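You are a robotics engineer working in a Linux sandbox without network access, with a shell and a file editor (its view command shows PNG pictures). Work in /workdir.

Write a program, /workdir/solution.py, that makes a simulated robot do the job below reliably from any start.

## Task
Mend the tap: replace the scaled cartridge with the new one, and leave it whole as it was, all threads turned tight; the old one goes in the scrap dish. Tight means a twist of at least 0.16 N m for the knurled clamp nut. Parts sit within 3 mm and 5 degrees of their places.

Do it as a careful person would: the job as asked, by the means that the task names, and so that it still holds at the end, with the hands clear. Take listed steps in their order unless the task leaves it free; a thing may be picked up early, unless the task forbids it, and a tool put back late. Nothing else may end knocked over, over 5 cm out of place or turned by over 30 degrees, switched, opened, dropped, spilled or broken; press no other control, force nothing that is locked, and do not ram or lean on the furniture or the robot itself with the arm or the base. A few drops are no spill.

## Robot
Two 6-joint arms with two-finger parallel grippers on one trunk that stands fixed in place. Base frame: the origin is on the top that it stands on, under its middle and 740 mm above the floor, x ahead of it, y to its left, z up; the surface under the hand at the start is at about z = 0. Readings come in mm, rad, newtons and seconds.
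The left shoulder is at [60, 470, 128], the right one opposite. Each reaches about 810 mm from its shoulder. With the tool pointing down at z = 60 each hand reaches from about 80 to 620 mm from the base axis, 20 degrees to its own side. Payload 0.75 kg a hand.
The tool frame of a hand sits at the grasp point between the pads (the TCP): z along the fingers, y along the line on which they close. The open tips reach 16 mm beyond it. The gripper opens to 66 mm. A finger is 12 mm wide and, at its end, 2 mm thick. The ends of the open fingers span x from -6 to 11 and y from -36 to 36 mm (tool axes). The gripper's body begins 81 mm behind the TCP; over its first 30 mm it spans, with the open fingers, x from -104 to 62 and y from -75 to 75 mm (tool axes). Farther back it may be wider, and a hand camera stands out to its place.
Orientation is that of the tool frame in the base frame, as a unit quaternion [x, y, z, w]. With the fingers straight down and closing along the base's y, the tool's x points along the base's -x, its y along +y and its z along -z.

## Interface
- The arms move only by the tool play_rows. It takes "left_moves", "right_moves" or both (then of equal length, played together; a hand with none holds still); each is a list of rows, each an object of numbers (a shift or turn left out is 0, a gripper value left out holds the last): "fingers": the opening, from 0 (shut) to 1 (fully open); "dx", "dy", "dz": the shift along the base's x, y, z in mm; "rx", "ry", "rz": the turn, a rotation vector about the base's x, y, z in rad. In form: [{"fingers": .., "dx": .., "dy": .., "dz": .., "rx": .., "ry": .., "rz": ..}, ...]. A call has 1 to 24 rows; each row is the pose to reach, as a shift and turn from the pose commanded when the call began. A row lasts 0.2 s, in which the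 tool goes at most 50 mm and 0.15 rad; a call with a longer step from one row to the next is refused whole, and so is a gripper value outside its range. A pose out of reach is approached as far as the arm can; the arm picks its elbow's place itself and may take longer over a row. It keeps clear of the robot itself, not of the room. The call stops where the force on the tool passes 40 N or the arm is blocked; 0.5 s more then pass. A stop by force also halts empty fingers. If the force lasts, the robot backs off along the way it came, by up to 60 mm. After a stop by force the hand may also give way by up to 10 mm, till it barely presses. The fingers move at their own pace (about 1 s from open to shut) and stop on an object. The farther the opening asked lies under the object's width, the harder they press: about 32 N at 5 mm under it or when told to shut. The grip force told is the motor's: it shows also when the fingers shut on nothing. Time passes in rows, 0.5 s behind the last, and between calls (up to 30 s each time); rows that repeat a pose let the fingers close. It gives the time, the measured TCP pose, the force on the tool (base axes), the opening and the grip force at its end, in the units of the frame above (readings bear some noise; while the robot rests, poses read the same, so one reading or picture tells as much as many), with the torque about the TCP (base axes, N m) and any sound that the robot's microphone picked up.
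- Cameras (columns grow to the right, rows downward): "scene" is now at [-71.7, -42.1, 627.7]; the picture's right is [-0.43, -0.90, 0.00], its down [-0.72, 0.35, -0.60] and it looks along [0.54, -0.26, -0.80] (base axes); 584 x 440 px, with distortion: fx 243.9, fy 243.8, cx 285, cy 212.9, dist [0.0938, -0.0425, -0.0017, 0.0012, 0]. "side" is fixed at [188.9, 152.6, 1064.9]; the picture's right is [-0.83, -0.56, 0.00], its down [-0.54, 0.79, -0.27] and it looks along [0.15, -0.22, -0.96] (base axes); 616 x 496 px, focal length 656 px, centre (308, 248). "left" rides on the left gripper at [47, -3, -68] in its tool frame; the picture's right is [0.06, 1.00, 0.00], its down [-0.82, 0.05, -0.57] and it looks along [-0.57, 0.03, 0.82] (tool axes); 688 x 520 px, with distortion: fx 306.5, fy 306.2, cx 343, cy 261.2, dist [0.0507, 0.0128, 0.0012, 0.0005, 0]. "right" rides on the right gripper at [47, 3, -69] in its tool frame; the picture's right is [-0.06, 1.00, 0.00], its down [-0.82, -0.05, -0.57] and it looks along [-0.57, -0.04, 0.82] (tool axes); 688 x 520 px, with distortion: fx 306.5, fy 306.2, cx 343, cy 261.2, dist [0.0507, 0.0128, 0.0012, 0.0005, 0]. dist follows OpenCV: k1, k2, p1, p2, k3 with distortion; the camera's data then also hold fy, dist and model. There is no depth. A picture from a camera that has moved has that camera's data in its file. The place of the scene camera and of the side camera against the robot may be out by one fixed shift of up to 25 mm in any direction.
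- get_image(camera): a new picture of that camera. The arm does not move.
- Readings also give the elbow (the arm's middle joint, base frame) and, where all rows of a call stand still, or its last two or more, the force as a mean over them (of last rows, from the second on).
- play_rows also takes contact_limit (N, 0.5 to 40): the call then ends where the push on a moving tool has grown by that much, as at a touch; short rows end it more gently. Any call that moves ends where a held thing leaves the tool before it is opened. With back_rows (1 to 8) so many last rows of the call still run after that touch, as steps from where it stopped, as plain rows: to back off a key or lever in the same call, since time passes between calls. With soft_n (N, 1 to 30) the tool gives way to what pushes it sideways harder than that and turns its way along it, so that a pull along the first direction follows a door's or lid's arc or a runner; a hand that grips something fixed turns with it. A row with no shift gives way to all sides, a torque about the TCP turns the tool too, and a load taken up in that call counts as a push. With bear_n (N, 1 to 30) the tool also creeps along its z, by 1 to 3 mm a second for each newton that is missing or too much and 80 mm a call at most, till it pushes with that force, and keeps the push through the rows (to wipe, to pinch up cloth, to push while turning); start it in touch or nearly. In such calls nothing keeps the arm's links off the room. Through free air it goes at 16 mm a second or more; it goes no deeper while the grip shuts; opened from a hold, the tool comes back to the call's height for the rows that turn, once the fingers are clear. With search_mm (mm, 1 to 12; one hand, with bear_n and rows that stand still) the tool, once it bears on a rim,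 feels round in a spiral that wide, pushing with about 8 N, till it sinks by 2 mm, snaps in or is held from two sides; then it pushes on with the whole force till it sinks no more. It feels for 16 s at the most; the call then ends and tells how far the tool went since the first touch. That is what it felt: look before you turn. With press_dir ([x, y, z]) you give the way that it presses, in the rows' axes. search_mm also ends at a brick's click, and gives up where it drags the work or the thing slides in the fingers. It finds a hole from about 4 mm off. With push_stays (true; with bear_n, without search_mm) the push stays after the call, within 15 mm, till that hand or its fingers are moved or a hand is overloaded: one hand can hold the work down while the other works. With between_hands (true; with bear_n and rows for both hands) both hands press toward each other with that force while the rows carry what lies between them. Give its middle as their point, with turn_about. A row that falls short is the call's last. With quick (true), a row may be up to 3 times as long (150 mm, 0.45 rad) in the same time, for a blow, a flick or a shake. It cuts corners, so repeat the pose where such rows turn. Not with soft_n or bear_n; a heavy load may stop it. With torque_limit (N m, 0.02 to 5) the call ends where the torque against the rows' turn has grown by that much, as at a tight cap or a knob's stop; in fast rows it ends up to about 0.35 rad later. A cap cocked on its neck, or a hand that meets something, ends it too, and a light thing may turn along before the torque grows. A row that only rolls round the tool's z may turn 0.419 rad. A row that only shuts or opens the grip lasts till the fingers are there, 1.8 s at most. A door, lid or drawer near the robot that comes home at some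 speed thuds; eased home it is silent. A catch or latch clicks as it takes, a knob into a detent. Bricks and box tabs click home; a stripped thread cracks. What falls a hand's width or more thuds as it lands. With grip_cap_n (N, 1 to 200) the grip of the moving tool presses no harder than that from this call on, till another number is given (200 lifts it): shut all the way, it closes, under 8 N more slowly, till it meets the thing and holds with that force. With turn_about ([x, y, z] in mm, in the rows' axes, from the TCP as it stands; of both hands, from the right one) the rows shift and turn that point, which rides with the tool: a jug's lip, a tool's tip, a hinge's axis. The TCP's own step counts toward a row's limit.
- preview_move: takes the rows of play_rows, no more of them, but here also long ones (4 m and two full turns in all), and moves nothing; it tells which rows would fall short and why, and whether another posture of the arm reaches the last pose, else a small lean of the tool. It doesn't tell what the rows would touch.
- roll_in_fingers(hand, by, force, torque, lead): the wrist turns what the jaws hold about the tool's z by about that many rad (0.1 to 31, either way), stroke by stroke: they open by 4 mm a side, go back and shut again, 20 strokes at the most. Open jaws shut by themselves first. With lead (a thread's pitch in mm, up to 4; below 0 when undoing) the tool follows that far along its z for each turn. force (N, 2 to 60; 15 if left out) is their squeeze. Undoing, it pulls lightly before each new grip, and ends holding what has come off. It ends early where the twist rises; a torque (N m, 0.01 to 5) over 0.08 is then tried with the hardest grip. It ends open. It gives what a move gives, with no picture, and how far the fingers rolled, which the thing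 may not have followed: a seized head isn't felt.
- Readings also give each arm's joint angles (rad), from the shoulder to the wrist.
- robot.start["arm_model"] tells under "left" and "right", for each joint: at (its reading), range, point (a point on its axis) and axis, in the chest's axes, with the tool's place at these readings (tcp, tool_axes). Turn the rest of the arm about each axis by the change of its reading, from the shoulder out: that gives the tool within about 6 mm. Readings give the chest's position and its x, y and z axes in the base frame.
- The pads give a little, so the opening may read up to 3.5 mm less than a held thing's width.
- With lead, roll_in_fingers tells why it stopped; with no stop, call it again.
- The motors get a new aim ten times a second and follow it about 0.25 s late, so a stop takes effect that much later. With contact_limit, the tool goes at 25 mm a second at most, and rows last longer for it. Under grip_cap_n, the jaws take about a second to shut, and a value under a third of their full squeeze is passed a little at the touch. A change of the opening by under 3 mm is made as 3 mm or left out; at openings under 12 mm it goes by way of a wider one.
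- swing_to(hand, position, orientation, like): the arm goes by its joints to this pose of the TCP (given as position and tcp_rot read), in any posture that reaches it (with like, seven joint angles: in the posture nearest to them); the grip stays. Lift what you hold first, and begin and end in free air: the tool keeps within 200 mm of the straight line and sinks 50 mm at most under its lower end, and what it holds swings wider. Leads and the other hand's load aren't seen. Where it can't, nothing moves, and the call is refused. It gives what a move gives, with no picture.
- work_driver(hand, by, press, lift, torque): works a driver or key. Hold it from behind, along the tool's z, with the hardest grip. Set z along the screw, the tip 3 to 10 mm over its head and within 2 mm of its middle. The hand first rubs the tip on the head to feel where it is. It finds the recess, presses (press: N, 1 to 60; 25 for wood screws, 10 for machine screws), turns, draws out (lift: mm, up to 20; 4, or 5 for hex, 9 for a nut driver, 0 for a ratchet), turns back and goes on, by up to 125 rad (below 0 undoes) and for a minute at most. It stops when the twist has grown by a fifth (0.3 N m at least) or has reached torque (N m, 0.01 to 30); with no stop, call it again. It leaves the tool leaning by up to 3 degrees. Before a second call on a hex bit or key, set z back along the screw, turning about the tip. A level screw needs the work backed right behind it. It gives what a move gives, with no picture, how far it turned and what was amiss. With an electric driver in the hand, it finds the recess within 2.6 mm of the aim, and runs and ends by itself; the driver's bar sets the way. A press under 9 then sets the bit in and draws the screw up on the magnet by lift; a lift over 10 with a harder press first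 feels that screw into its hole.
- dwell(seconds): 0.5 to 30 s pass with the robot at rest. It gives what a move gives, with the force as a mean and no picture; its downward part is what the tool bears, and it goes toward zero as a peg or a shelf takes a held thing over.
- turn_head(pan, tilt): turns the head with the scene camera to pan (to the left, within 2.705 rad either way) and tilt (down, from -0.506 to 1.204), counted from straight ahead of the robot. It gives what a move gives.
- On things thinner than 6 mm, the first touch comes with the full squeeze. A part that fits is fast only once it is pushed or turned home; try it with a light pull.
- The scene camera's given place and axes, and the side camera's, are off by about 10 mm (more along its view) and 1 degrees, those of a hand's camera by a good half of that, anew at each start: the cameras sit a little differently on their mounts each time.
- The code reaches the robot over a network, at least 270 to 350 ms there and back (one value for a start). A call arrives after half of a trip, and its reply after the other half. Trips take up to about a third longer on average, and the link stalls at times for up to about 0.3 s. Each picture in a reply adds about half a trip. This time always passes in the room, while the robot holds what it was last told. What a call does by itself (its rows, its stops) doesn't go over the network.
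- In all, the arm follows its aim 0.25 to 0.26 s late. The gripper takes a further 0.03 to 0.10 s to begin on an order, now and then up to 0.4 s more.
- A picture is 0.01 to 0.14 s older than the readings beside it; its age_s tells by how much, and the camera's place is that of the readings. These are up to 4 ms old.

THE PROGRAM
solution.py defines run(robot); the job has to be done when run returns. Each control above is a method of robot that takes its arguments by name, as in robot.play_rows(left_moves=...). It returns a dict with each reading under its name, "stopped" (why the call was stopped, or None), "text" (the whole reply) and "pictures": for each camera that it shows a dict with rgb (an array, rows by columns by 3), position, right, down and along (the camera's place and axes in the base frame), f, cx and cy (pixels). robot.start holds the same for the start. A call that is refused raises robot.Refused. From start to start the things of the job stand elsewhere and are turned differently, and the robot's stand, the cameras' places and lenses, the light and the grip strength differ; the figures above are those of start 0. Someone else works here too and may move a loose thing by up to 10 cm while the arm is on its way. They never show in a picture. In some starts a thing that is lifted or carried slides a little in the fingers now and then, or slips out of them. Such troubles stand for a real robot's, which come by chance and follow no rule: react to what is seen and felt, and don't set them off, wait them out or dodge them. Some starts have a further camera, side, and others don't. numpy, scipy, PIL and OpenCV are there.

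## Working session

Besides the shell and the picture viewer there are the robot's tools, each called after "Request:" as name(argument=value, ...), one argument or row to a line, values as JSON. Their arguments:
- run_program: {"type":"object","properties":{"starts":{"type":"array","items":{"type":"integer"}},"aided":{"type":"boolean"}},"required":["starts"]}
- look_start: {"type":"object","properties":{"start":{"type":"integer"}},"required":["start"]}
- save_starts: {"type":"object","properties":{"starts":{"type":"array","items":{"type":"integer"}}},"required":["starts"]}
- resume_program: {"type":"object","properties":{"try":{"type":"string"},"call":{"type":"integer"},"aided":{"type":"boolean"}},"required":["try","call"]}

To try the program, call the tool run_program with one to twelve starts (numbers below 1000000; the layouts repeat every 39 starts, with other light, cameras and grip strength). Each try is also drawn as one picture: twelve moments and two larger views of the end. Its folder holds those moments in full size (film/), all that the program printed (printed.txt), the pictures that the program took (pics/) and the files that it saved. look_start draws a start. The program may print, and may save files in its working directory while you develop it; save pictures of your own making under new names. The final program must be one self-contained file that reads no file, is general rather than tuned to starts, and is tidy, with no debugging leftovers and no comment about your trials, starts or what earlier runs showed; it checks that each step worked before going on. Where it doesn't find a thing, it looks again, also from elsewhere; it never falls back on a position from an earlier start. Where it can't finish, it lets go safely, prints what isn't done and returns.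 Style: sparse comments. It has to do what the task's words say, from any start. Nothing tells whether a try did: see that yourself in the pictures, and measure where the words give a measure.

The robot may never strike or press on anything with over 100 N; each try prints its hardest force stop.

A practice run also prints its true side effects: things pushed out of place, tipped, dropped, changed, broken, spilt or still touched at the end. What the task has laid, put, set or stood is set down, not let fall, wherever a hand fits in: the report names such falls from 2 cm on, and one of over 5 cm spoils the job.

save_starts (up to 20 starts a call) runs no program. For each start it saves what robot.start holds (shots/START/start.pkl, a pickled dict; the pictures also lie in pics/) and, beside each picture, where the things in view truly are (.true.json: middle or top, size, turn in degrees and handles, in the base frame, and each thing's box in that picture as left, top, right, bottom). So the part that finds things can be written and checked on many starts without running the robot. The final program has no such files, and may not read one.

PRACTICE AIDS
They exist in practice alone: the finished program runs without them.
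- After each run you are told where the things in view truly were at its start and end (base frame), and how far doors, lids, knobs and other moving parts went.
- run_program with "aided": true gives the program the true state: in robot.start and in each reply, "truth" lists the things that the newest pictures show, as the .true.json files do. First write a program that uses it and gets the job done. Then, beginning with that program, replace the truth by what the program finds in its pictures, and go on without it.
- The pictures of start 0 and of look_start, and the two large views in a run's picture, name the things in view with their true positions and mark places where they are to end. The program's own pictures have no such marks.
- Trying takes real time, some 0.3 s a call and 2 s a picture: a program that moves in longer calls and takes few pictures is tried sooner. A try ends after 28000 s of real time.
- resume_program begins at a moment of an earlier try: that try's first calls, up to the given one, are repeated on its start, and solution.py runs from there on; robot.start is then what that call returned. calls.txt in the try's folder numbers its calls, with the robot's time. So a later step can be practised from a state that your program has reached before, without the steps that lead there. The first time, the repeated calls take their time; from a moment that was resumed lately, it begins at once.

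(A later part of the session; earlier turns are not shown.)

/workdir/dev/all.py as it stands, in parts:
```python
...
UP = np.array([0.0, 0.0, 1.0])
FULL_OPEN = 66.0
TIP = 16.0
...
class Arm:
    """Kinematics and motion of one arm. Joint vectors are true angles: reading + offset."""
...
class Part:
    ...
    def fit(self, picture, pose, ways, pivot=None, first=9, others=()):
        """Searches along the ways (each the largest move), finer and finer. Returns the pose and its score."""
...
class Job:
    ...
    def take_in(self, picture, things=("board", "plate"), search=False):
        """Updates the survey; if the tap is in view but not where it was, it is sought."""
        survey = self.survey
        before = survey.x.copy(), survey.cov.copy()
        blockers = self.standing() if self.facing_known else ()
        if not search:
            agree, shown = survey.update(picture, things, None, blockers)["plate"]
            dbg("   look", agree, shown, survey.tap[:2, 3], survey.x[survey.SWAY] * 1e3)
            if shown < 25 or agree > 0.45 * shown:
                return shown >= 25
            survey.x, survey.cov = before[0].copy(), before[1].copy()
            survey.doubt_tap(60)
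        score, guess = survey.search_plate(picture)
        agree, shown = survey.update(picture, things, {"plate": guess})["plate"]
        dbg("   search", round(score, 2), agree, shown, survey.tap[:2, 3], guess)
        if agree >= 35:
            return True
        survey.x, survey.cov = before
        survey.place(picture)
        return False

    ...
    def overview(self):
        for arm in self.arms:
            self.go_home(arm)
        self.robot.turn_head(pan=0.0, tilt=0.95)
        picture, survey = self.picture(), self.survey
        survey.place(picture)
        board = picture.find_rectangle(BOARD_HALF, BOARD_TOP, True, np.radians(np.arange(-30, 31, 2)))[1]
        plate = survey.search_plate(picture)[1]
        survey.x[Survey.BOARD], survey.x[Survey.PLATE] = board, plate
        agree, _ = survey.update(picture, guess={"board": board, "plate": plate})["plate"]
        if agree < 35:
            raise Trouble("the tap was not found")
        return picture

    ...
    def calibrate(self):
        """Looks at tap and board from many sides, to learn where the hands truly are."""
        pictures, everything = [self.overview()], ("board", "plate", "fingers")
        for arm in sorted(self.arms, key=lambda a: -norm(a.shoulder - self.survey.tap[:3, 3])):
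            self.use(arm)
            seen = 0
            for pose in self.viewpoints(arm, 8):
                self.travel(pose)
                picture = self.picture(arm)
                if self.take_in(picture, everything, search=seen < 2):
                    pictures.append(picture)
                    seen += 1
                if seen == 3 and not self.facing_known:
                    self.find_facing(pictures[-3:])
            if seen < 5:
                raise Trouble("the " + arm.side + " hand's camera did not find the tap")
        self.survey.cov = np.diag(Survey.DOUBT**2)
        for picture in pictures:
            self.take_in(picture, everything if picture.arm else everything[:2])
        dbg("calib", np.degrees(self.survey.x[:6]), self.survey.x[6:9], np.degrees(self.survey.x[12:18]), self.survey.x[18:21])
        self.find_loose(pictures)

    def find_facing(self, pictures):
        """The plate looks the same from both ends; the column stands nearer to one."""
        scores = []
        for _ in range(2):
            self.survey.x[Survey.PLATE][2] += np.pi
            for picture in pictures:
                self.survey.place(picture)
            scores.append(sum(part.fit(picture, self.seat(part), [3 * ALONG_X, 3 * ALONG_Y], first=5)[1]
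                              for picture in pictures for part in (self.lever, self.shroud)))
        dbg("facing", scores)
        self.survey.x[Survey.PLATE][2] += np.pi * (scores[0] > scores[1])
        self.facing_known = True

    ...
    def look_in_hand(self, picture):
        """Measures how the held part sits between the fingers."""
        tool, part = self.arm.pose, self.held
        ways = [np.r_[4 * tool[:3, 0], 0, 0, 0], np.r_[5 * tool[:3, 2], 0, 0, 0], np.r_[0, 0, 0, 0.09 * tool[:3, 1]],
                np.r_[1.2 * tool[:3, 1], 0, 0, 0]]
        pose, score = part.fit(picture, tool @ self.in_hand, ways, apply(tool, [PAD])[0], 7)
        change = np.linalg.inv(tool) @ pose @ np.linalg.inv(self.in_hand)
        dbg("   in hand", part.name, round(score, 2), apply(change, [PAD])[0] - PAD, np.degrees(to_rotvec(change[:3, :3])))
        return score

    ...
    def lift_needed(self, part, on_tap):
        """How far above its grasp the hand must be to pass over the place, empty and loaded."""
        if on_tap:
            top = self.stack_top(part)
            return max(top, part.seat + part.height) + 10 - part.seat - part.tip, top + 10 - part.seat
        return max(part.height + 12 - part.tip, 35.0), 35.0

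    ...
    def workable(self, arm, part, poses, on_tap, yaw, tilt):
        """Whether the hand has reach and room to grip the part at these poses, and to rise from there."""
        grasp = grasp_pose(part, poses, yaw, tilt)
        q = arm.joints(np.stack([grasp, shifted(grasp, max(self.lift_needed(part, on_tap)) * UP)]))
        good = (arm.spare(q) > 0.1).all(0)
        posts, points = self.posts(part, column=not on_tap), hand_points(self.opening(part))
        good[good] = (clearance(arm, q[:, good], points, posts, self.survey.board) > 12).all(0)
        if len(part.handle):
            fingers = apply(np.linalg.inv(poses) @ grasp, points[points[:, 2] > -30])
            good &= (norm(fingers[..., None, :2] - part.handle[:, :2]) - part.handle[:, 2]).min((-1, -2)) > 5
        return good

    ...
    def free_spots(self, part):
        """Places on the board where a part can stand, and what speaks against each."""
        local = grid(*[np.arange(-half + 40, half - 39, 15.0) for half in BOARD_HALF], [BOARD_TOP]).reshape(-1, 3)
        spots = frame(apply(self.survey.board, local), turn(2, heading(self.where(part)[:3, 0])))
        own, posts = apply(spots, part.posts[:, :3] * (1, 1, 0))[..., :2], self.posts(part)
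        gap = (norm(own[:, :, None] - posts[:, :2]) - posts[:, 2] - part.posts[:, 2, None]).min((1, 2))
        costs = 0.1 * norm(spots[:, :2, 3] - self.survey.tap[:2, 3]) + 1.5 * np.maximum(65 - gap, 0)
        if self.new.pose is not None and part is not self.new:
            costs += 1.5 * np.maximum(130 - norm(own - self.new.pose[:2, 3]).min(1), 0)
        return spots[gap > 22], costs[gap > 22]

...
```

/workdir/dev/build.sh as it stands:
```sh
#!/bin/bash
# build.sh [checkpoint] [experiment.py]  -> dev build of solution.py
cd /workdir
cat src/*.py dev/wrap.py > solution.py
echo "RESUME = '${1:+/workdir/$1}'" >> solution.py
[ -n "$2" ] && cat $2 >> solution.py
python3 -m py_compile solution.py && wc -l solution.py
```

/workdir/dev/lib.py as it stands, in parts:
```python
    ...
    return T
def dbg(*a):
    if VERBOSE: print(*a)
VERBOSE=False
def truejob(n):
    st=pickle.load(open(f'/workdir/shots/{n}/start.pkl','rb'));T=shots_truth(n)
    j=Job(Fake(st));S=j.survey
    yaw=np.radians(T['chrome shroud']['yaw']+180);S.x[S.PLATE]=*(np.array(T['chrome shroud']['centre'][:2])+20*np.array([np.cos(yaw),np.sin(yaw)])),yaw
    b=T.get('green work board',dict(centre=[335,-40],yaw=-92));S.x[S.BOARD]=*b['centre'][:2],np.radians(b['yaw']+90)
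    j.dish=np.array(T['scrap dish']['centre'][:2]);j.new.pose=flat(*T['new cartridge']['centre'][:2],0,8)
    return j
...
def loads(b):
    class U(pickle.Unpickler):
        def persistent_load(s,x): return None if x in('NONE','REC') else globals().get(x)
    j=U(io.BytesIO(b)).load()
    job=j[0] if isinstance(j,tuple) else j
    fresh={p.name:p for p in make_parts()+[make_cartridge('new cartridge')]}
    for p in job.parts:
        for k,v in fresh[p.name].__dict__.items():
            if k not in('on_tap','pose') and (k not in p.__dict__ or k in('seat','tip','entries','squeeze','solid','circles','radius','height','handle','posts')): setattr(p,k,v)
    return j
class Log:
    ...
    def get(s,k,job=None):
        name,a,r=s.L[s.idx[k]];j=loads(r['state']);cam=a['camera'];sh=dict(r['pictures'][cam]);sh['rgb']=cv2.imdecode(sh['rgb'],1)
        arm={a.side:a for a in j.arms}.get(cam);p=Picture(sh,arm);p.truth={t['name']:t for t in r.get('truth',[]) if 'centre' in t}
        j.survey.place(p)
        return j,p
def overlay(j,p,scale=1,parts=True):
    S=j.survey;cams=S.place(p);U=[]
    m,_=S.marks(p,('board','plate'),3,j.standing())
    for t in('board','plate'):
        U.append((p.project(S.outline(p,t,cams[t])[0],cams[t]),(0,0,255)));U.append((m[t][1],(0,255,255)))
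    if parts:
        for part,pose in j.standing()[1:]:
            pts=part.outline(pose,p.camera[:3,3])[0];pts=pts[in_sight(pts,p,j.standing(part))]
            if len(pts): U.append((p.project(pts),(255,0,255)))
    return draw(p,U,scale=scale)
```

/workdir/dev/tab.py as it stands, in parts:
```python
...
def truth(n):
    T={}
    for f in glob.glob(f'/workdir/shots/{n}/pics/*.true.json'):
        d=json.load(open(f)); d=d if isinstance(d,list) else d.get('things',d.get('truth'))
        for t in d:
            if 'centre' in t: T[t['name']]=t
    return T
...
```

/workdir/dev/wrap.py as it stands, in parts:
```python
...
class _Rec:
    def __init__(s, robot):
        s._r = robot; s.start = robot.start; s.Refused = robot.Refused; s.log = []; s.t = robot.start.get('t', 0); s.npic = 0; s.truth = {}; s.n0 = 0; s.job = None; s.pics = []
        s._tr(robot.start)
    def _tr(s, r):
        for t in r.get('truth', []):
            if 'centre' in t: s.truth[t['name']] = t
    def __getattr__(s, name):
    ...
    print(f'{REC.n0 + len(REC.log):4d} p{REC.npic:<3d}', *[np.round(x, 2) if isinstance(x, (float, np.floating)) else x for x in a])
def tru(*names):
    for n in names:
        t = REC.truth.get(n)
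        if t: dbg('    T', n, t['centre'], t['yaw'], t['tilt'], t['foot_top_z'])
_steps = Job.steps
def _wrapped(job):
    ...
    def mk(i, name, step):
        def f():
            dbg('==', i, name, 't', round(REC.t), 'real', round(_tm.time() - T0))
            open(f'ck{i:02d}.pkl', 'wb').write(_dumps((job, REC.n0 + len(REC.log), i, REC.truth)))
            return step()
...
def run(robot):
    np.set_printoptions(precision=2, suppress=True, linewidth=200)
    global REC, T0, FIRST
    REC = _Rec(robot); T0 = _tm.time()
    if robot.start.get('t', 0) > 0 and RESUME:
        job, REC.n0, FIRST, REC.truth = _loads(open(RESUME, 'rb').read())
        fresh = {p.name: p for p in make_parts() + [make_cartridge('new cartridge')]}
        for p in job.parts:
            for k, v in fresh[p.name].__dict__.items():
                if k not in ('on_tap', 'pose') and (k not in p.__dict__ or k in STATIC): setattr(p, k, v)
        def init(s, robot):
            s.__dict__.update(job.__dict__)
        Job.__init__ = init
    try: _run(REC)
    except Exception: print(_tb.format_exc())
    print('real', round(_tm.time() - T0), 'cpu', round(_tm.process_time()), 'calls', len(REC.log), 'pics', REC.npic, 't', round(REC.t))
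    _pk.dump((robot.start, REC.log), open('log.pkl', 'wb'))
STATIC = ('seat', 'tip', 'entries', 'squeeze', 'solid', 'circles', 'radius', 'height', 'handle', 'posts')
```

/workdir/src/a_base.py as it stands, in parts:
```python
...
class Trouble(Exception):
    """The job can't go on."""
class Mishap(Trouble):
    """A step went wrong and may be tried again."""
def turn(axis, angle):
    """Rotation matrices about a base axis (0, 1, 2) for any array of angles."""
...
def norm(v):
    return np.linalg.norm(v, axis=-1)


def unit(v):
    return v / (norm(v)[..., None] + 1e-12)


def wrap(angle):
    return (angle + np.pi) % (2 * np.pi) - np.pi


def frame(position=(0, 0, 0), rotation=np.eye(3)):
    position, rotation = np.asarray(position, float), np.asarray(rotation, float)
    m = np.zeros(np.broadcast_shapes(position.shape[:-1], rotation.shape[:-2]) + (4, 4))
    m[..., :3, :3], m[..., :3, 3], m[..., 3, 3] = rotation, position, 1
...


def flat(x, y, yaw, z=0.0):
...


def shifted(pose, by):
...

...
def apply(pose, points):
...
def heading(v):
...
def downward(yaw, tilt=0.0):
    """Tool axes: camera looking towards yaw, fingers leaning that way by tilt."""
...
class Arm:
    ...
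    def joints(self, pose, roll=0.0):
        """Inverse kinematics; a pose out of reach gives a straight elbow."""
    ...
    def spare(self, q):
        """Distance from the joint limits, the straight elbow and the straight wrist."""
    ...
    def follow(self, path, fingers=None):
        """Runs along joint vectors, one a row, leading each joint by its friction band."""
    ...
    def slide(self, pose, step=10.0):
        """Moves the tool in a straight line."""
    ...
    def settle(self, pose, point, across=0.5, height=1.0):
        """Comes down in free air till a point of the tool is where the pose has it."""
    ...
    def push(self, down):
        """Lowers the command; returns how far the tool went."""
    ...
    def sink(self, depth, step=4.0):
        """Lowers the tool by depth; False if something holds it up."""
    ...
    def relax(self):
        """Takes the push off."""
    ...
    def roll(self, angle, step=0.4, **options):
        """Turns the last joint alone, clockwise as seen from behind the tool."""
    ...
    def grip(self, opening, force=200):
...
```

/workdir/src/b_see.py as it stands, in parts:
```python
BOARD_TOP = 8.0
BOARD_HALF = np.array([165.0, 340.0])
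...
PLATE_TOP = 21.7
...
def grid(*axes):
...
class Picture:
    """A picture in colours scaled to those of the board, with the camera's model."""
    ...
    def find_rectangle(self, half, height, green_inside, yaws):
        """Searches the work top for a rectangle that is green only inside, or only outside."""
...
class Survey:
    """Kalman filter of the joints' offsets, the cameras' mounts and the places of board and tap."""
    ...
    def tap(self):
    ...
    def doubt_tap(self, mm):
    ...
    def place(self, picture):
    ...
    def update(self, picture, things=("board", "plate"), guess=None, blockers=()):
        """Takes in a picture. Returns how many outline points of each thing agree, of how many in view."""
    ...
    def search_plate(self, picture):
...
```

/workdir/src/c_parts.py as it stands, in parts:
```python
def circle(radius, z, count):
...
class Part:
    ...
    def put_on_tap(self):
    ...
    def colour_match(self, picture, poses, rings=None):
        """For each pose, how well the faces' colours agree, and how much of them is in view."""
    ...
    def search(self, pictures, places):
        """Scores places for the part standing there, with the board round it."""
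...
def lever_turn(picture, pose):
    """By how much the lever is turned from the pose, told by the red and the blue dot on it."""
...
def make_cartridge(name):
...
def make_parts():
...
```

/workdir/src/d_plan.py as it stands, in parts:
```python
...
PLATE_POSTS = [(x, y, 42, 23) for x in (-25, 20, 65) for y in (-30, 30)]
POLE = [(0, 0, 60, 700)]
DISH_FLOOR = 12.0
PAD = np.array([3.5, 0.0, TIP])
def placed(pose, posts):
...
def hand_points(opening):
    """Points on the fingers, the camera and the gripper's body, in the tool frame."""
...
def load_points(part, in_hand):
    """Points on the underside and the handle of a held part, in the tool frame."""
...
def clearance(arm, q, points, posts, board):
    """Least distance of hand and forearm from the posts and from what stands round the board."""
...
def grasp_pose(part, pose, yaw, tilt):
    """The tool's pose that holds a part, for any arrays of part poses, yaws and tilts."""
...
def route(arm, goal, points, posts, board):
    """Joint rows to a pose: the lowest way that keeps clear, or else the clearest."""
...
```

```bash
cd /workdir && cat > src/e_job.py <<'E'


TILTS = np.radians([0, 4, 8, 12, 16, 21, 27])
ALONG_X, ALONG_Y, ALONG_Z = np.eye(6)[:3]
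CLEAR_HEIGHT = 80.0
LEAST_OUTLINE, LEAST_COLOUR = 0.33, 0.45


class Bench:
    """Knows where things stand, looks at them, and moves the hands between them."""

    def __init__(self, robot):
        self.robot = robot
        self.arms = [Arm(robot, side) for side in ("left", "right")]
        self.survey = Survey()
        self.parts = make_parts()
        self.body, self.lever, self.shroud, self.ring, self.nut, self.collar, self.old, self.new, self.dish = self.parts
        for part in self.parts[:7]:
            part.put_on_tap()
        self.facing_known = False
        self.arm = self.held = self.in_hand = None

    def where(self, part):
        if part is self.held:
            return self.arm.pose @ self.in_hand
        return self.survey.tap @ part.pose if part.on_tap else part.pose

    def standing(self, without=None):
        return [(part, self.where(part)) for part in self.parts if part is not without and part.pose is not None]

    def stack_top(self, without=None):
        return max(p.pose[2, 3] + p.height for p in self.parts if p.on_tap and p not in (without, self.held))

    def posts(self, without=None, column=True):
        posts = [POLE, placed(self.survey.tap, PLATE_POSTS)]
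        if not self.facing_known:
            posts.append(placed(flat(*self.survey.x[Survey.PLATE]), [(0, 0, 125, 200)]))
        for part, pose in self.standing(without):
            if part is not self.held and (column or not part.on_tap or part is self.body):
                posts.append(placed(pose, part.posts if column or not part.on_tap else part.posts[2:]))
        return np.vstack(posts)

    def home(self, arm):
        return frame(arm.shoulder + (240, 0, 200), downward(0.0))

    def use(self, arm):
        if self.arm not in (arm, None):
            self.travel(self.home(self.arm))
        self.arm = arm

    def travel(self, pose, opening=None):
        arm = self.arm
        points = hand_points(max(arm.width, opening or 0))
        if self.held:
            points = np.vstack([points, load_points(self.held, self.in_hand)])
        arm.follow(route(arm, pose, points, self.posts(), self.survey.board), opening)

    def picture(self, arm=None):
        camera = arm.side if arm else "scene"
        return Picture(self.robot.get_image(camera=camera)["pictures"][camera], arm)

    def take_in(self, picture, things=("board", "plate"), search=False):
        """Updates the survey; if the tap is in view but not where it was, it is sought."""
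        survey = self.survey
        before = survey.x.copy(), survey.cov.copy()
        blockers = self.standing() if self.facing_known else ()
        agree = 0
        if not search:
            agree, shown = survey.update(picture, things, None, blockers)["plate"]
            dbg("   look", agree, shown, survey.tap[:2, 3], np.degrees(heading(survey.tap[:3, 0])), survey.x[survey.SWAY] * 1e3)
            if shown < 15 or agree > 0.5 * shown:
                return shown >= 15
            survey.x, survey.cov = before[0].copy(), before[1].copy()
            survey.doubt_tap(60)
        guess = survey.search_plate(picture)[1]
        better, shown = survey.update(picture, things, {"plate": guess})["plate"]
        dbg("   search", better, shown, survey.tap[:2, 3], guess)
        if better > max(35, agree + 15, 0.5 * shown):
            return True
        survey.x, survey.cov = before
        survey.place(picture)
        return False

    def look(self):
        self.survey.doubt_tap(1.0)
        picture = self.picture(self.arm)
        self.take_in(picture)
        return picture

    def viewpoints(self, arm, centre, count):
        """Poses that show a place in postures as different as can be."""
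        rng, n = np.random.default_rng(1), 1500
        outward = heading(centre - arm.shoulder)
        lean = outward + rng.normal(0, 0.7, n)
        axes = turn(2, lean) @ turn(1, -rng.uniform(0, 0.6, n)) @ downward(outward - lean + rng.uniform(-1.9, 1.9, n))
        sight = unit(np.c_[rng.uniform(-0.4, -0.22, n), rng.uniform(-0.2, 0.2, n), np.ones(n)])
        sight = sight * rng.uniform(240, 370, (n, 1)) + arm.given_mount[:3, 3]
        poses = frame(centre - (axes @ sight[..., None])[..., 0], axes)
        q = arm.joints(poses)
        room = clearance(arm, q, hand_points(FULL_OPEN), self.posts(), self.survey.board)
        good = np.flatnonzero((arm.spare(q) > 0.2) & (room > 35) & (poses[:, 2, 3] > 130))
        if len(good) < count:
            return []
        chosen = [good[np.argmax(np.minimum(room[good], 75) - 30 * np.abs(q[good, 5]))]]
        while len(chosen) < count:
            apart = norm((q[good, None] - q[chosen]) * (2, 1.5, 1, 1.5, 1.5, 0.6)).min(1)
            chosen.append(good[apart.argmax()])
        return poses[chosen[:1] + sorted(chosen[1:], key=lambda i: q[i, 5])]

    def overview(self):
        """Finds board and tap with the head camera."""
        survey = self.survey
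        for pan, tilt in ((0.0, 0.95), (0.3, 1.05), (-0.3, 0.85)):
            self.robot.turn_head(pan=pan, tilt=tilt)
            picture = self.picture()
            survey.place(picture)
            board = picture.find_rectangle(BOARD_HALF, BOARD_TOP, True, np.radians(np.arange(-30, 31, 2)))[1]
            plate = survey.search_plate(picture)[1]
            survey.x[Survey.BOARD], survey.x[Survey.PLATE] = board, plate
            if survey.update(picture, guess={"board": board, "plate": plate})["plate"][0] >= 35:
                return picture
            survey.__init__()
        raise Trouble("the tap was not found")

    def calibrate(self):
        """Looks at tap and board from many sides, to learn where the hands and the things truly are."""
        for arm in self.arms:
            arm.swing(self.home(arm))
        pictures, everything = [self.overview()], ("board", "plate", "fingers")
        for arm in sorted(self.arms, key=lambda a: -norm(a.shoulder - self.survey.tap[:3, 3])):
            self.use(arm)
            seen = 0
            for pose in self.viewpoints(arm, np.r_[self.survey.x[Survey.PLATE][:2], PLATE_TOP], 8):
                self.travel(pose)
                picture = self.picture(arm)
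                if self.take_in(picture, everything, search=seen < 2):
                    pictures.append(picture)
                    seen += 1
                if seen == 3 and not self.facing_known:
                    self.find_facing(pictures[-3:])
            if seen < 4:
                raise Trouble("the " + arm.side + " hand's camera did not find the tap")
        self.survey.cov = np.diag(Survey.DOUBT**2)
        for picture in pictures:
            self.take_in(picture, everything if picture.arm else everything[:2])
        dbg("calib", np.degrees(self.survey.x[:6]), self.survey.x[6:9], np.degrees(self.survey.x[12:18]), self.survey.x[18:21])
        for picture in pictures:
            self.survey.place(picture)
        for part in (self.dish, self.new):
            if not self.find(part, pictures):
                self.seek(part, self.survey.board[:3, 3])

    def find_facing(self, pictures):
        """The plate looks the same from both ends; the column stands nearer to one."""
        scores = []
        for _ in range(2):
            self.survey.x[Survey.PLATE][2] += np.pi
            for picture in pictures:
                self.survey.place(picture)
            scores.append(sum(part.fit(picture, self.where(part), [3 * ALONG_X, 3 * ALONG_Y], first=5)[1]
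                              for picture in pictures for part in (self.lever, self.shroud)))
        dbg("facing", np.array(scores))
        self.survey.x[Survey.PLATE][2] += np.pi * (scores[0] > scores[1])
        self.facing_known = True

    def measure(self, part, picture, pose, ways, pivot=None, first=9):
        """The part's pose near the given one, or None if it isn't there."""
        start = pose
        pose, outline = part.fit(picture, pose, ways, pivot, first, self.standing(part))
        colour = part.colour_match(picture, pose)[0]
        spin = lever_turn(picture, pose) if part is self.lever else 0.0
        dbg("   measure", part.name, "outline", outline, "colour", colour, (pose - start)[:3, 3], "tilt", np.degrees(pose[:2, 2]), "spin", spin and np.degrees(spin), "at", pose[:3, 3])
        if outline < LEAST_OUTLINE or colour < LEAST_COLOUR or spin is None:
            return None
        return pose @ flat(0, 0, spin)

    def confirm(self, part, picture, across=7.0, height=0.0):
        """Whether a standing part is seen about where it should be; notes its place."""
        ways = [across * ALONG_X, across * ALONG_Y] + [height * ALONG_Z] * (height > 0)
        pose = self.measure(part, picture, self.where(part), ways)
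        if pose is not None:
            part.pose = np.linalg.inv(self.survey.tap) @ pose if part.on_tap else pose
        return pose is not None

    def find(self, part, pictures, near=None):
        """Searches pictures for a loose part standing on the board."""
        places = grid(*[np.arange(-half - 20, half + 20, 3.0) for half in BOARD_HALF], [BOARD_TOP]).reshape(-1, 3)
        places, posts = apply(self.survey.board, places), self.posts(part)
        if near is not None:
            places = places[norm(places - near) < 150]
        places = places[(norm(places[:, None, :2] - posts[:, :2]) - posts[:, 2]).min(1) > min(part.radius, 20) - 25]
        scores = part.search(pictures, places)
        yaw = heading((self.survey.tap if part.pose is None else part.pose)[:3, 0])
        for _ in range(4):
            if scores.max(initial=0) < 0.3:
                break
            close = norm(places - places[scores.argmax()]) < part.radius
            pose = flat(*places[close & (scores > 0.93 * scores.max())].mean(0)[:2], yaw, BOARD_TOP)
            dbg("  find", part.name, scores.max(), pose[:2, 3])
            if part.edges and len(pictures) == 1:
                pose = self.measure(part, pictures[0], pose, [7 * ALONG_X, 7 * ALONG_Y])
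            if pose is not None:
                part.on_tap, part.pose = False, pose
                return True
            scores[close] = 0
        return False

    def seek(self, part, near):
        """Looks for a loose part from several sides, first near a place, then all over the board."""
        centres = [near] + list(apply(self.survey.board, [(0, y, BOARD_TOP) for y in (-220, 0, 220)]))
        for centre in centres:
            self.use(min(self.arms, key=lambda arm: norm(arm.shoulder - centre)))
            for pose in self.viewpoints(self.arm, centre, 3):
                self.travel(pose, FULL_OPEN)
                if self.find(part, [self.look()]):
                    return
        raise Trouble("the " + part.name + " was not found")

    def look_in_hand(self):
        """Measures how the held part sits between the fingers."""
        picture, part = self.look(), self.held
        x, y, z = self.arm.pose[:3, :3].T
        for wide in (1, 2.5):
            ways = [np.r_[4 * wide * x, 0, 0, 0], np.r_[4 * wide * z, 0, 0, 0], np.r_[0, 0, 0, 0.08 * wide * y], np.r_[y, 0, 0, 0]]
            pose = self.measure(part, picture, self.where(part), ways, apply(self.arm.pose, [PAD])[0], 7)
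            if pose is not None:
                self.in_hand = np.linalg.inv(self.arm.pose) @ pose
                dbg("   in hand", self.in_hand[:3, 3], np.degrees(self.in_hand[:2, 2]), "width", self.arm.width)
                tru(part)
                return picture
        raise Mishap("the " + part.name + " isn't seen between the fingers")
E
cat > src/f_job.py <<'E'


THREAD_LENGTH = 4.6
STROKE = 5.6
TIGHT = 0.3
NUT_GRIP = np.array([1.0, 0.0, TIP])


class Job(Bench):
    """Takes the tap apart and builds it up again."""

    def lift_needed(self, part, on_tap):
        """How far above its grasp the hand must be to pass over the place, empty and loaded."""
        if on_tap:
            top = self.stack_top(part)
            own = part.seat + part.height + THREAD_LENGTH * (part is self.nut)
            return max(top, own) + 10 - part.seat - part.tip, top + 10 - part.seat
        return CLEAR_HEIGHT + 5 - part.tip, CLEAR_HEIGHT

    def opening(self, part):
        return min(FULL_OPEN, 2 * part.radius + 18)

    def workable(self, arm, part, poses, on_tap, yaw, tilt):
        """Whether the hand has reach and room to grip the part at these poses, and to rise from there."""
        grasp = grasp_pose(part, poses, yaw, tilt)
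        q = arm.joints(np.stack([grasp, shifted(grasp, max(self.lift_needed(part, on_tap)) * UP)]))
        good = (arm.spare(q) > 0.1).all(0)
        posts, points = self.posts(part, column=not on_tap), hand_points(self.opening(part))
        good[good] = (clearance(arm, q[:, good], points, posts, self.survey.board) > 12).all(0)
        if len(part.limb):
            fingers = apply(np.linalg.inv(poses) @ grasp, points[points[:, 2] > -30])
            good &= (norm(fingers[..., None, :2] - part.posts[2:, :2]) - part.limb[:, 1]).min((-1, -2)) > 5
        return good

    def plan(self, part, targets, costs, onto_tap=False, arms=None):
        """The cheapest hand, grasp and target with which a part can be carried, or None."""
        source, best = self.where(part), None
        for arm in arms or self.arms:
            outward = heading(source[:3, 3] - arm.shoulder)
            swing, tilt = grid(np.radians(np.arange(-150, 151, 15)), TILTS).reshape(-1, 2).T
            good = self.workable(arm, part, source, part.on_tap, outward + swing, tilt)
            yaw, tilt = outward + swing[good], tilt[good]
            cost = 250 * tilt + 10 * swing[good]**2 + 15 * (arm is not self.arm)
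            if len(part.limb):
                cost += 20 * np.cos(yaw - heading(source[:3, 0]))
            total = cost[:, None] + costs + 0.2 * np.maximum(norm(targets[:, :3, 3] - arm.shoulder) - 480, 0)
            order = np.argsort(total, axis=None)
            for batch in np.array_split(order, len(order) // 400 + 1):
                i, j = np.unravel_index(batch, total.shape)
                spin = heading(targets[j, :3, 0]) - heading(source[:3, 0])
                good = self.workable(arm, part, targets[j], onto_tap, yaw[i] + spin, tilt[i])
                if good.any():
                    i, j = i[good][0], j[good][0]
                    if best is None or total[i, j] < best[0]:
                        best = total[i, j], arm, yaw[i], tilt[i], targets[j]
                    break
        return best and best[1:]

    def free_spots(self, part):
        """Places on the board where a part can stand, and what speaks against each."""
        local = grid(*[np.arange(-half + 40, half - 39, 15.0) for half in BOARD_HALF], [BOARD_TOP]).reshape(-1, 3)
        spots = frame(apply(self.survey.board, local), turn(2, heading(self.survey.tap[:3, 0])))
        own, posts = apply(spots, part.posts[:, :3] * (1, 1, 0))[..., :2], self.posts(part)
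        gap = (norm(own[:, :, None] - posts[:, :2]) - posts[:, 2] - part.posts[:, 2, None]).min((1, 2))
        costs = 0.1 * norm(spots[:, :2, 3] - self.survey.tap[:2, 3]) + 1.5 * np.maximum(65 - gap, 0)
        if part is not self.new and not self.new.on_tap:
            costs += 1.5 * np.maximum(130 - norm(own - self.new.pose[:2, 3]).min(1), 0)
        return spots[gap > 22], costs[gap > 22]

    def plan_relay(self, part, target):
        """A plan that brings the part to where the hand nearer to the target can take it over."""
        giver, taker = sorted(self.arms, key=lambda arm: -norm(arm.shoulder - target[:3, 3]))
        spots, costs = self.free_spots(part)
        far = norm(spots[:, :3, 3] - taker.shoulder)
        costs = costs + 0.6 * np.maximum(far - 460, 0)
        return self.plan(part, spots[far < 620], costs[far < 620], arms=[giver]) or self.plan(part, spots, costs)

    def approach(self, part, arm, yaw, tilt):
        """Brings the open fingers round a part."""
        self.use(arm)
        was, above = self.where(part), self.lift_needed(part, part.on_tap)[0] * UP
        self.travel(shifted(grasp_pose(part, was, yaw, tilt), above), self.opening(part))
        picture = self.look()
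        if not self.confirm(part, picture):
            self.refind(part, picture)
        tru(part)
        if norm((self.where(part) - was)[:3, 3]) > 12:
            raise Mishap("the " + part.name + " has been moved")
        grasp = grasp_pose(part, self.where(part), yaw, tilt)
        arm.settle(shifted(grasp, above), PAD, 3.0, 8.0)
        arm.settle(grasp, PAD, 1.0, 1.2)
        if not self.confirm(part, self.look(), 4.0):
            arm.slide(shifted(grasp, above))
            raise Mishap("the " + part.name + " isn't between the open fingers")
        arm.settle(grasp_pose(part, self.where(part), yaw, tilt), PAD, 1.2, 1.5)

    def refind(self, part, picture):
        """Finds a part that isn't where it should be, on the tap or on the board."""
        near = self.where(part)[:3, 3] * (1, 1, 0) + BOARD_TOP * UP
        if part.on_tap and self.confirm(part, picture, 7.0, 8.0):
            return
        if not self.find(part, [picture], near):
            self.seek(part, near)
            raise Mishap("the " + part.name + " wasn't in its place")

    def take(self, part, arm, yaw, tilt):
        self.approach(part, arm, yaw, tilt)
        lift = self.lift_needed(part, part.on_tap)[1] * UP
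        arm.grip(0, 25)
        dbg("   grip", arm.width, arm.squeeze)
        if not -5 < arm.width - 2 * part.radius < 2:
            self.let_go(part)
            raise Mishap("the fingers missed the " + part.name)
        self.held, self.in_hand = part, np.linalg.inv(arm.pose) @ self.where(part)
        self.in_hand[1, 3] = 0
        arm.slide(shifted(arm.pose, lift), 7.0)
        self.look_in_hand()
        part.on_tap = False

    def holding_at(self, pose):
        return pose @ np.linalg.inv(self.in_hand)

    def let_go(self, part):
        """Opens and rises clear of the part."""
        arm = self.arm
        arm.relax()
        arm.grip(self.opening(part))
        self.held = None
        arm.slide(shifted(arm.pose, self.lift_needed(part, part.on_tap)[0] * UP))

    def set_down(self, spot):
        arm, part = self.arm, self.held
        arm.settle(self.holding_at(shifted(spot, 3 * UP)), self.in_hand[:3, 3], 3.0, 3.0)
        if arm.sink(self.where(part)[2, 3] - spot[2, 3] + 8, 3.0):
            raise Mishap("the " + part.name + " did not touch down")
        pose = self.where(part)
        dbg("   down at", pose[:3, 3])
        part.on_tap, part.pose = False, flat(*pose[:2, 3], heading(pose[:3, 0]), spot[2, 3])
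        self.let_go(part)
        picture = self.look()
        if not self.confirm(part, picture):
            self.refind(part, picture)
        tru(part)

    def park(self, spot):
        self.travel(self.holding_at(shifted(spot, CLEAR_HEIGHT * UP)))
        self.look_in_hand()
        self.set_down(spot)

    def dish_spot(self):
        return frame(self.dish.pose[:3, 3] * (1, 1, 0) + DISH_FLOOR * UP, self.where(self.old)[:3, :3])

    def scrap(self, spot):
        self.travel(self.holding_at(shifted(spot, CLEAR_HEIGHT * UP)))
        picture = self.look_in_hand()
        if not self.find(self.dish, [picture], spot[:3, 3]):
            raise Mishap("the scrap dish isn't seen")
        self.set_down(frame(self.dish_spot()[:3, 3], spot[:3, :3]))

    def on_axis(self, part, height):
        """The part's pose at a height over the tap, in line with what it has to pass."""
        guide = self.new if part in (self.collar, self.ring, self.lever) else self.body
        return self.survey.tap @ flat(*guide.pose[:2, 3], 0, height)

    def fit_on(self, _):
        arm, part = self.arm, self.held
        rest = part.seat + THREAD_LENGTH * (part is self.nut)
        self.travel(self.holding_at(self.on_axis(part, self.stack_top() + 10)))
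        self.look_in_hand()
        arm.settle(self.holding_at(self.on_axis(part, self.stack_top() + 10)), self.in_hand[:3, 3], 2.0, 5.0)
        for aside in np.vstack([np.zeros((2, 3)), circle(1.0, 0, 5), circle(2.0, 0, 8)]):
            arm.settle(self.holding_at(self.on_axis(part, part.entry + 7)), self.in_hand[:3, 3], 1.0, 2.0)
            self.look_in_hand()
            arm.settle(self.holding_at(shifted(self.on_axis(part, part.entry + 3), aside)), self.in_hand[:3, 3], 0.3, 1.5)
            arm.sink(self.where(part)[2, 3] - rest + 3)
            dbg("   sunk to", self.where(part)[:3, 3], "of", self.on_axis(part, rest)[:3, 3])
            if self.where(part)[2, 3] > rest + 2 and self.where(part)[2, 3] < part.entry - 3:
                arm.push(4.0)
                arm.sink(self.where(part)[2, 3] - rest + 3)
            if self.where(part)[2, 3] < rest + 2.5:
                break
            self.look()
            tru(part, self.body, self.new)
            arm.slide(shifted(arm.pose, (part.entry + 12 - self.where(part)[2, 3]) * UP))
        else:
            raise Mishap("the " + part.name + " won't go on")
        part.put_on_tap()
        part.pose[2, 3] = rest
        self.let_go(part)
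        picture = self.look()
        seen = self.confirm(part, picture, 4.0, 6.0)
        tru(part, self.body, self.new)
        if not seen or abs(part.pose[2, 3] - rest) > 3 or abs(heading(part.pose[:3, 0])) > 0.06:
            raise Mishap("the " + part.name + " isn't in its place")
        part.pose[2, 3] = rest
        self.confirm(part, picture, 2.0)
        self.find_stem(picture)

    def find_stem(self, picture):
        pose, score = self.new.fit(picture, self.where(self.new), [2.5 * ALONG_X, 2.5 * ALONG_Y], others=self.standing(self.new))
        dbg("   stem", score, (np.linalg.inv(self.survey.tap) @ pose)[:3, 3])
        if score > LEAST_OUTLINE:
            self.new.pose = np.linalg.inv(self.survey.tap) @ pose

    def carry(self, part, deliver):
        """One go at bringing a part to the board, the dish or the tap. False if it only got part of the way."""
        if deliver == self.park:
            plan = self.plan(part, *self.free_spots(part))
            target = self.where(part)
        else:
            target = self.dish_spot() if deliver == self.scrap else self.on_axis(part, part.seat)
            plan = self.plan(part, target[None], np.zeros(1), deliver == self.fit_on)
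        direct = plan is not None
        plan = plan or self.plan_relay(part, target)
        if plan is None:
            raise Trouble("no hand can carry the " + part.name)
        arm, yaw, tilt, target = plan
        dbg(" plan", part.name, direct, arm.side, np.degrees([yaw, tilt]), target[:3, 3])
        self.take(part, arm, yaw, tilt)
        (deliver if direct else self.park)(target)
        return direct

    def reach_nut(self):
        """Brings the open fingers round the nut; returns the pose from which they can rise again."""
        arm = min(self.arms, key=lambda arm: norm(arm.shoulder - self.survey.tap[:3, 3]))
        yaw = np.full(len(TILTS), heading(self.survey.tap[:3, 3] - arm.shoulder))
        tilt = TILTS[self.workable(arm, self.nut, self.where(self.nut), True, yaw, TILTS).argmax()]
        self.approach(self.nut, arm, yaw[0], tilt)
        return arm.pose

    def grip_nut(self, roll, force):
        """Rolls the open hand to the start of a stroke, looks at the nut and grips it upright."""
        arm, nut = self.arm, self.nut
        for look in (False, True):
            if look:
                arm.roll(roll - arm.sense * arm.reading[5])
                if not self.confirm(nut, self.look(), 3.0, 3.0):
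                    raise Mishap("the clamp nut isn't seen")
                tru(nut, self.body)
            axes = downward(heading(-arm.pose[:3, 0]))
            pose = frame(self.where(nut)[:3, 3] * (1, 1, 0) + (nut.seat + nut.tip) * UP - axes @ NUT_GRIP, axes)
            arm.settle(pose, NUT_GRIP, 0.6 if look else 2.0, 3.0)
        arm.grip(0, force)
        dbg("   grip", arm.width, arm.squeeze, arm.moment)
        if abs(arm.width - 2 * nut.radius + 1) > 3:
            raise Mishap("the fingers missed the clamp nut")

    def leave_nut(self, pose):
        arm = self.arm
        arm.roll(-arm.sense * arm.reading[5])
        arm.slide(pose)
        arm.slide(shifted(pose, self.lift_needed(self.nut, True)[0] * UP))

    def unscrew(self):
        way_in = self.reach_nut()
        for stroke in range(5):
            self.grip_nut(STROKE / 2, 25)
            self.arm.roll(-STROKE)
            dbg("   stroke", stroke, self.arm.moment, self.arm.force, self.arm.width, self.arm.pose[:3, 3])
            self.arm.grip(self.opening(self.nut))
        self.leave_nut(way_in)
        self.nut.pose[2, 3] = self.nut.seat + THREAD_LENGTH
        return True

    def screw(self):
        way_in = self.reach_nut()
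        arm, tight = self.arm, False
        for stroke in range(8):
            self.grip_nut(-STROKE / 2, 20)
            arm.push(3.0)
            for _ in range(14):
                stopped = arm.roll(0.4, 0.2)
                dbg("   turn", stroke, arm.sense * arm.reading[5], arm.moment, arm.force, arm.width, arm.pose[2, 3])
                if abs(arm.moment[2]) > TIGHT:
                    tight = True
                    break
            arm.relax()
            arm.grip(self.opening(self.nut))
            if tight:
                break
        self.leave_nut(way_in)
        picture = self.look()
        self.confirm(self.nut, picture, 3.0, 5.0)
        tru(self.nut, self.body, self.new)
        self.nut.pose[2, 3] = self.nut.seat
        self.find_stem(picture)
        return True

    def steps(self):
        def move(words, part, deliver):
            return words % part.name, lambda: self.carry(part, deliver)
        return ([("find the things", lambda: self.calibrate() or True)]
                + [move("take off the %s", part, self.park) for part in (self.lever, self.shroud, self.ring)]
                + [("undo the clamp nut", self.unscrew)]
                + [move("take off the %s", part, self.park) for part in (self.nut, self.collar)]
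                + [move("put the %s in the scrap dish", self.old, self.scrap)]
                + [move("fit the %s", part, self.fit_on) for part in (self.new, self.collar, self.nut)]
                + [("tighten the clamp nut", self.screw)]
                + [move("fit the %s", part, self.fit_on) for part in (self.ring, self.shroud, self.lever)]
                + [("take the hands away", lambda: self.travel(self.home(self.arm)) or True)])


def run(robot):
    job = Job(robot)
    for name, step in job.steps():
        while not step():
            pass
E
python3 - <<'E'
p='/workdir/dev/wrap.py';s=open(p).read()
a=s.index('def tru(');b=s.index('_steps =')
s=s[:a]+'''TN = {'tap': 'mixer tap body', 'lever': 'tap lever', 'shroud': 'chrome shroud', 'limiter ring': 'heat limiter ring', 'clamp nut': 'knurled clamp nut', 'old cartridge': 'scaled cartridge'}
def tru(*parts):
    for p in parts:
        t = REC.now.get(TN.get(p.name, p.name))
        if t:
            c = np.array(t['centre'][:2]); a = np.radians(t['yaw'])
            c = c + {'tap': 32.5, 'lever': 36}.get(p.name, 0) * np.array([np.cos(a), np.sin(a)])
            dbg('      T', p.name, c.round(1), 'z', t['foot_top_z'], 'yaw', t['yaw'], 'tilt', t['tilt'])
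'''+s[b:]
s=s.replace("        for t in r.get('truth', []):\n            if 'centre' in t: s.truth[t['name']] = t","        if r.get('truth'): s.now = {t['name']: t for t in r['truth'] if 'centre' in t}")
s=s.replace("s.truth = {};","s.truth = {}; s.now = {};")
s=s.replace("make_parts() + [make_cartridge('new cartridge')]","make_parts()")
s=s.replace("STATIC = ('seat', 'tip', 'entries', 'squeeze', 'solid', 'circles', 'radius', 'height', 'handle', 'posts')\n","")
s=s.replace("if k not in ('on_tap', 'pose') and (k not in p.__dict__ or k in STATIC): setattr","if k not in ('on_tap', 'pose'): setattr")
s=s.replace("""            open(f'ck{i:02d}.pkl', 'wb').write(""","""            open(f'ck{i:02d}_{REC.n0 + len(REC.log)}.pkl', 'wb').write(""")
open(p,'w').write(s)
p='/workdir/dev/lib.py';s=open(p).read()
s=s.replace("make_parts()+[make_cartridge('new cartridge')]","make_parts()")
s=s.replace("if k not in('on_tap','pose') and (k not in p.__dict__ or k in('seat','tip','entries','squeeze','solid','circles','radius','height','handle','posts')): setattr","if k not in('on_tap','pose'): setattr")
s=s.replace("j.dish=np.array(T['scrap dish']['centre'][:2]);j.new.pose=flat(*T['new cartridge']['centre'][:2],0,8)","j.dish.pose=flat(*T['scrap dish']['centre'][:2],yaw,8);j.new.pose=flat(*T['new cartridge']['centre'][:2],yaw,8);j.facing_known=True")
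s=s.replace("def dbg(*a):\n    if VERBOSE: print(*a)","def tru(*a): pass\ndef dbg(*a):\n    if VERBOSE: print(*[np.round(x,2) if isinstance(x,(float,np.floating)) else x for x in a])")
s=s.replace("for part,pose in j.standing()[1:]:\n","for part,pose in j.standing():\n            if not part.edges: continue\n")
open(p,'w').write(s)
E
cat > dev/t5.py <<'E'
from lib import *
# offline planning through the whole job
for n in map(int,sys.argv[1:]) if sys.argv[1:] else range(39):
    j=truejob(n);out=[];t0=time.time()
    def take(part,arm,yaw,tilt):
        j.arm=arm;out.append(f'{part.name[:3]}:{arm.side[0]}{np.degrees(tilt):.0f}');j.cur=part
    def park(t): j.cur.on_tap=False;j.cur.pose=t
    def scrap(t): park(t)
    def fit_on(t): j.cur.put_on_tap()
    j.take,j.park,j.scrap,j.fit_on=take,park,scrap,fit_on
    try:
        for p,d in [(p,park) for p in(j.lever,j.shroud,j.ring,j.nut,j.collar)]+[(j.old,scrap)]+[(p,fit_on) for p in(j.new,j.collar,j.nut,j.ring,j.shroud,j.lever)]:
            for k in range(4):
                if j.carry(p,d): break
            else: raise Trouble('loop')
    except Trouble as e: out.append('FAIL '+str(e))
    arm=min(j.arms,key=lambda a:norm(a.shoulder-j.survey.tap[:3,3]))
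    ya=heading(j.survey.tap[:3,3]-arm.shoulder)+np.linspace(-2.8,2.8,30);P=frame(j.survey.tap[:3,3]+136*UP,downward(ya));q=arm.joints(P)
    j.lever.pose=None
    print(n,' '.join(out),'| nut spare %.2f room %.0f'%(arm.spare(q).min(),clearance(arm,q,hand_points(64),j.posts(None,False),j.survey.board).min()),round(time.time()-t0,1))
E
cd dev && python3 t5.py
```

```text
0 lev:r0 shr:r4 lim:r0 cla:r0 thr:l21 old:r0 new:l21 thr:l21 cla:r0 lim:r0 shr:r4 lev:r0 | nut spare 0.25 room 24 0.5
1 lev:l0 shr:l0 lim:l0 cla:l0 thr:l0 old:r27 new:l21 thr:l0 cla:l0 lim:l0 shr:l0 lev:l0 | nut spare 0.25 room 24 0.4
2 lev:l0 shr:l0 lim:l0 cla:l0 thr:l0 old:r12 new:r12 thr:l0 cla:l0 lim:l0 shr:l0 lev:l0 | nut spare 0.25 room 24 0.4
3 lev:l4 shr:l8 lim:l0 cla:l4 thr:l0 old:l0 old:r0 new:l16 thr:l0 cla:l4 lim:l0 shr:l8 lev:l4 | nut spare 0.25 room 24 0.4
4 lev:l0 shr:l0 lim:r0 cla:r0 thr:r0 old:r0 new:r0 thr:r0 cla:r0 lim:r0 shr:l0 lev:l0 | nut spare 0.25 room 24 0.4
5 lev:l8 shr:l8 lim:l4 cla:l8 thr:l8 old:r12 new:r12 thr:l8 cla:l8 lim:l4 shr:l8 lev:l8 | nut spare 0.25 room 24 0.3
6 lev:r0 shr:r0 lim:r0 cla:r0 thr:r0 old:r0 new:r0 thr:r0 cla:r0 lim:r0 shr:r0 lev:r0 | nut spare 0.25 room 24 0.3
7 lev:l0 shr:l4 lim:l0 cla:l0 thr:l0 old:r12 new:r12 thr:l0 cla:l0 lim:l4 shr:l4 lev:l0 | nut spare 0.25 room 24 0.4
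8 lev:l0 shr:l0 lim:l0 cla:l0 thr:l0 old:l0 old:r0 new:l21 thr:l0 cla:l0 lim:l0 shr:l0 lev:l0 | nut spare 0.25 room 24 0.4
9 lev:l0 shr:l0 lim:l0 cla:l0 thr:l0 old:l0 old:r0 new:l0 thr:l0 cla:l0 lim:l0 shr:l0 lev:l0 | nut spare 0.25 room 24 0.4
10 lev:l0 shr:l0 lim:l0 cla:l0 thr:l0 old:l0 old:r0 new:r0 new:l0 thr:l4 cla:l0 lim:l0 shr:l0 lev:l0 | nut spare 0.25 room 24 0.4
11 lev:l0 shr:l0 lim:l0 cla:l0 thr:l0 old:r27 new:r21 thr:l0 cla:l0 lim:l0 shr:l0 lev:l0 | nut spare 0.25 room 24 0.4
12 lev:l0 shr:l0 lim:l0 cla:l0 thr:l0 old:r16 new:r16 thr:l0 cla:l0 lim:l0 shr:l0 lev:l0 | nut spare 0.25 room 24 0.4
13 lev:l0 shr:l0 lim:l0 cla:l0 thr:l0 old:r12 new:r12 thr:l0 cla:l0 lim:l0 shr:l0 lev:l0 | nut spare 0.25 room 24 0.5
14 lev:l0 shr:l0 lim:l0 cla:l0 thr:l0 old:r21 new:l21 thr:l0 cla:l0 lim:l0 shr:l0 lev:l0 | nut spare 0.25 room 24 0.5
15 lev:l0 shr:l0 lim:l0 cla:l0 thr:l0 old:r4 new:r4 thr:l0 cla:l0 lim:l0 shr:l0 lev:l0 | nut spare 0.25 room 24 0.5
16 lev:r0 shr:r0 lim:r0 cla:r0 thr:r0 old:r0 new:r0 thr:r0 cla:r0 lim:r0 shr:r0 lev:r0 | nut spare 0.25 room 24 0.3
17 lev:l0 shr:l0 lim:l0 cla:l0 thr:l0 old:l4 old:r0 new:l21 thr:l0 cla:l0 lim:l0 shr:l0 lev:l0 | nut spare 0.25 room 24 0.4
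18 lev:r0 shr:r0 lim:l12 cla:l16 thr:l12 old:r0 new:r0 thr:l12 cla:l16 lim:r12 shr:r0 lev:r0 | nut spare 0.25 room 24 0.4
19 lev:r0 shr:r0 lim:r0 cla:r0 thr:r0 old:r0 new:r0 thr:r0 cla:r0 lim:r0 shr:r0 lev:r0 | nut spare 0.25 room 24 0.3
20 lev:l4 shr:r0 lim:l4 cla:l4 thr:l4 old:r0 new:r0 thr:l4 cla:l4 lim:l0 shr:r0 lev:l4 | nut spare 0.25 room 24 0.4
21 lev:l0 shr:l0 lim:l0 cla:l0 thr:l0 old:r21 new:r16 thr:l0 cla:l0 lim:l0 shr:l0 lev:l0 | nut spare 0.25 room 24 0.4
22 lev:l4 shr:l8 lim:l4 cla:l4 thr:r8 old:r8 new:r8 thr:r8 cla:l4 lim:l4 shr:l8 lev:l4 | nut spare 0.25 room 24 0.4
23 lev:r0 shr:r0 lim:r0 cla:r0 thr:r0 old:r0 new:r0 thr:r0 cla:r0 lim:r0 shr:r0 lev:r0 | nut spare 0.25 room 24 0.4
24 lev:r0 shr:r0 lim:r0 cla:r0 thr:r8 old:r0 new:r0 thr:r8 cla:r0 lim:r0 shr:r0 lev:r0 | nut spare 0.25 room 24 0.4
25 lev:l8 shr:l12 lim:l8 cla:l8 thr:r4 old:r4 new:r4 thr:r4 cla:l8 lim:l8 shr:l12 lev:l8 | nut spare 0.25 room 24 0.4
26 lev:l0 shr:l0 lim:l0 cla:l0 thr:l0 old:l0 old:r0 new:r27 thr:l0 cla:l0 lim:l0 shr:l0 lev:l0 | nut spare 0.25 room 24 0.4
27 lev:l0 shr:l0 lim:l0 cla:l0 thr:l0 old:r27 new:r21 thr:l0 cla:l0 lim:l0 shr:l0 lev:l0 | nut spare 0.25 room 24 0.4
28 lev:l12 shr:l12 lim:l8 cla:l12 thr:l8 old:r21 new:r21 thr:l8 cla:l12 lim:l8 shr:l12 lev:l12 | nut spare 0.25 room 24 0.4
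29 lev:l0 shr:l0 lim:l0 cla:l0 thr:l0 old:r21 new:r21 thr:l0 cla:l0 lim:l0 shr:l0 lev:l0 | nut spare 0.25 room 24 0.4
30 lev:l0 shr:l0 lim:l0 cla:l0 thr:l0 old:r8 new:r8 thr:l0 cla:l0 lim:l0 shr:l0 lev:l0 | nut spare 0.25 room 24 0.4
31 lev:l0 shr:l0 lim:l0 cla:l0 thr:l0 old:r16 new:r16 thr:l0 cla:l0 lim:l0 shr:l0 lev:l0 | nut spare 0.25 room 24 0.5
32 lev:l0 shr:l0 lim:l0 cla:l0 thr:l0 old:l0 old:r0 new:l12 thr:l0 cla:l0 lim:l0 shr:l0 lev:l0 | nut spare 0.25 room 24 0.4
33 lev:r0 shr:r0 lim:r4 cla:l21 thr:l16 old:r0 new:r0 thr:l16 cla:l21 lim:r4 shr:r0 lev:r0 | nut spare 0.25 room 24 0.4
34 lev:r0 shr:r0 lim:r0 cla:l16 thr:l12 old:r0 new:r0 thr:l12 cla:l16 lim:r0 shr:r0 lev:r0 | nut spare 0.25 room 24 0.4
35 lev:l0 shr:l0 lim:l0 cla:l0 thr:l0 old:l0 old:r0 new:l27 thr:l0 cla:l0 lim:l0 shr:l0 lev:l0 | nut spare 0.25 room 24 0.4
36 lev:l0 shr:l0 lim:l0 cla:l0 thr:l0 old:l0 old:r0 new:l16 thr:l0 cla:l0 lim:l0 shr:l0 lev:l0 | nut spare 0.25 room 24 0.4
37 lev:l0 shr:l0 lim:l0 cla:l0 thr:l0 old:r27 new:l21 thr:l0 cla:l0 lim:l0 shr:l0 lev:l0 | nut spare 0.25 room 24 0.4
38 lev:l0 shr:l0 lim:l0 cla:l0 thr:l0 old:l4 old:r0 new:l21 thr:l0 cla:l0 lim:l0 shr:l0 lev:l0 | nut spare 0.25 room 24 0.4
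```

```bash
cd /workdir && dev/build.sh
```

```text
1373 solution.py
```

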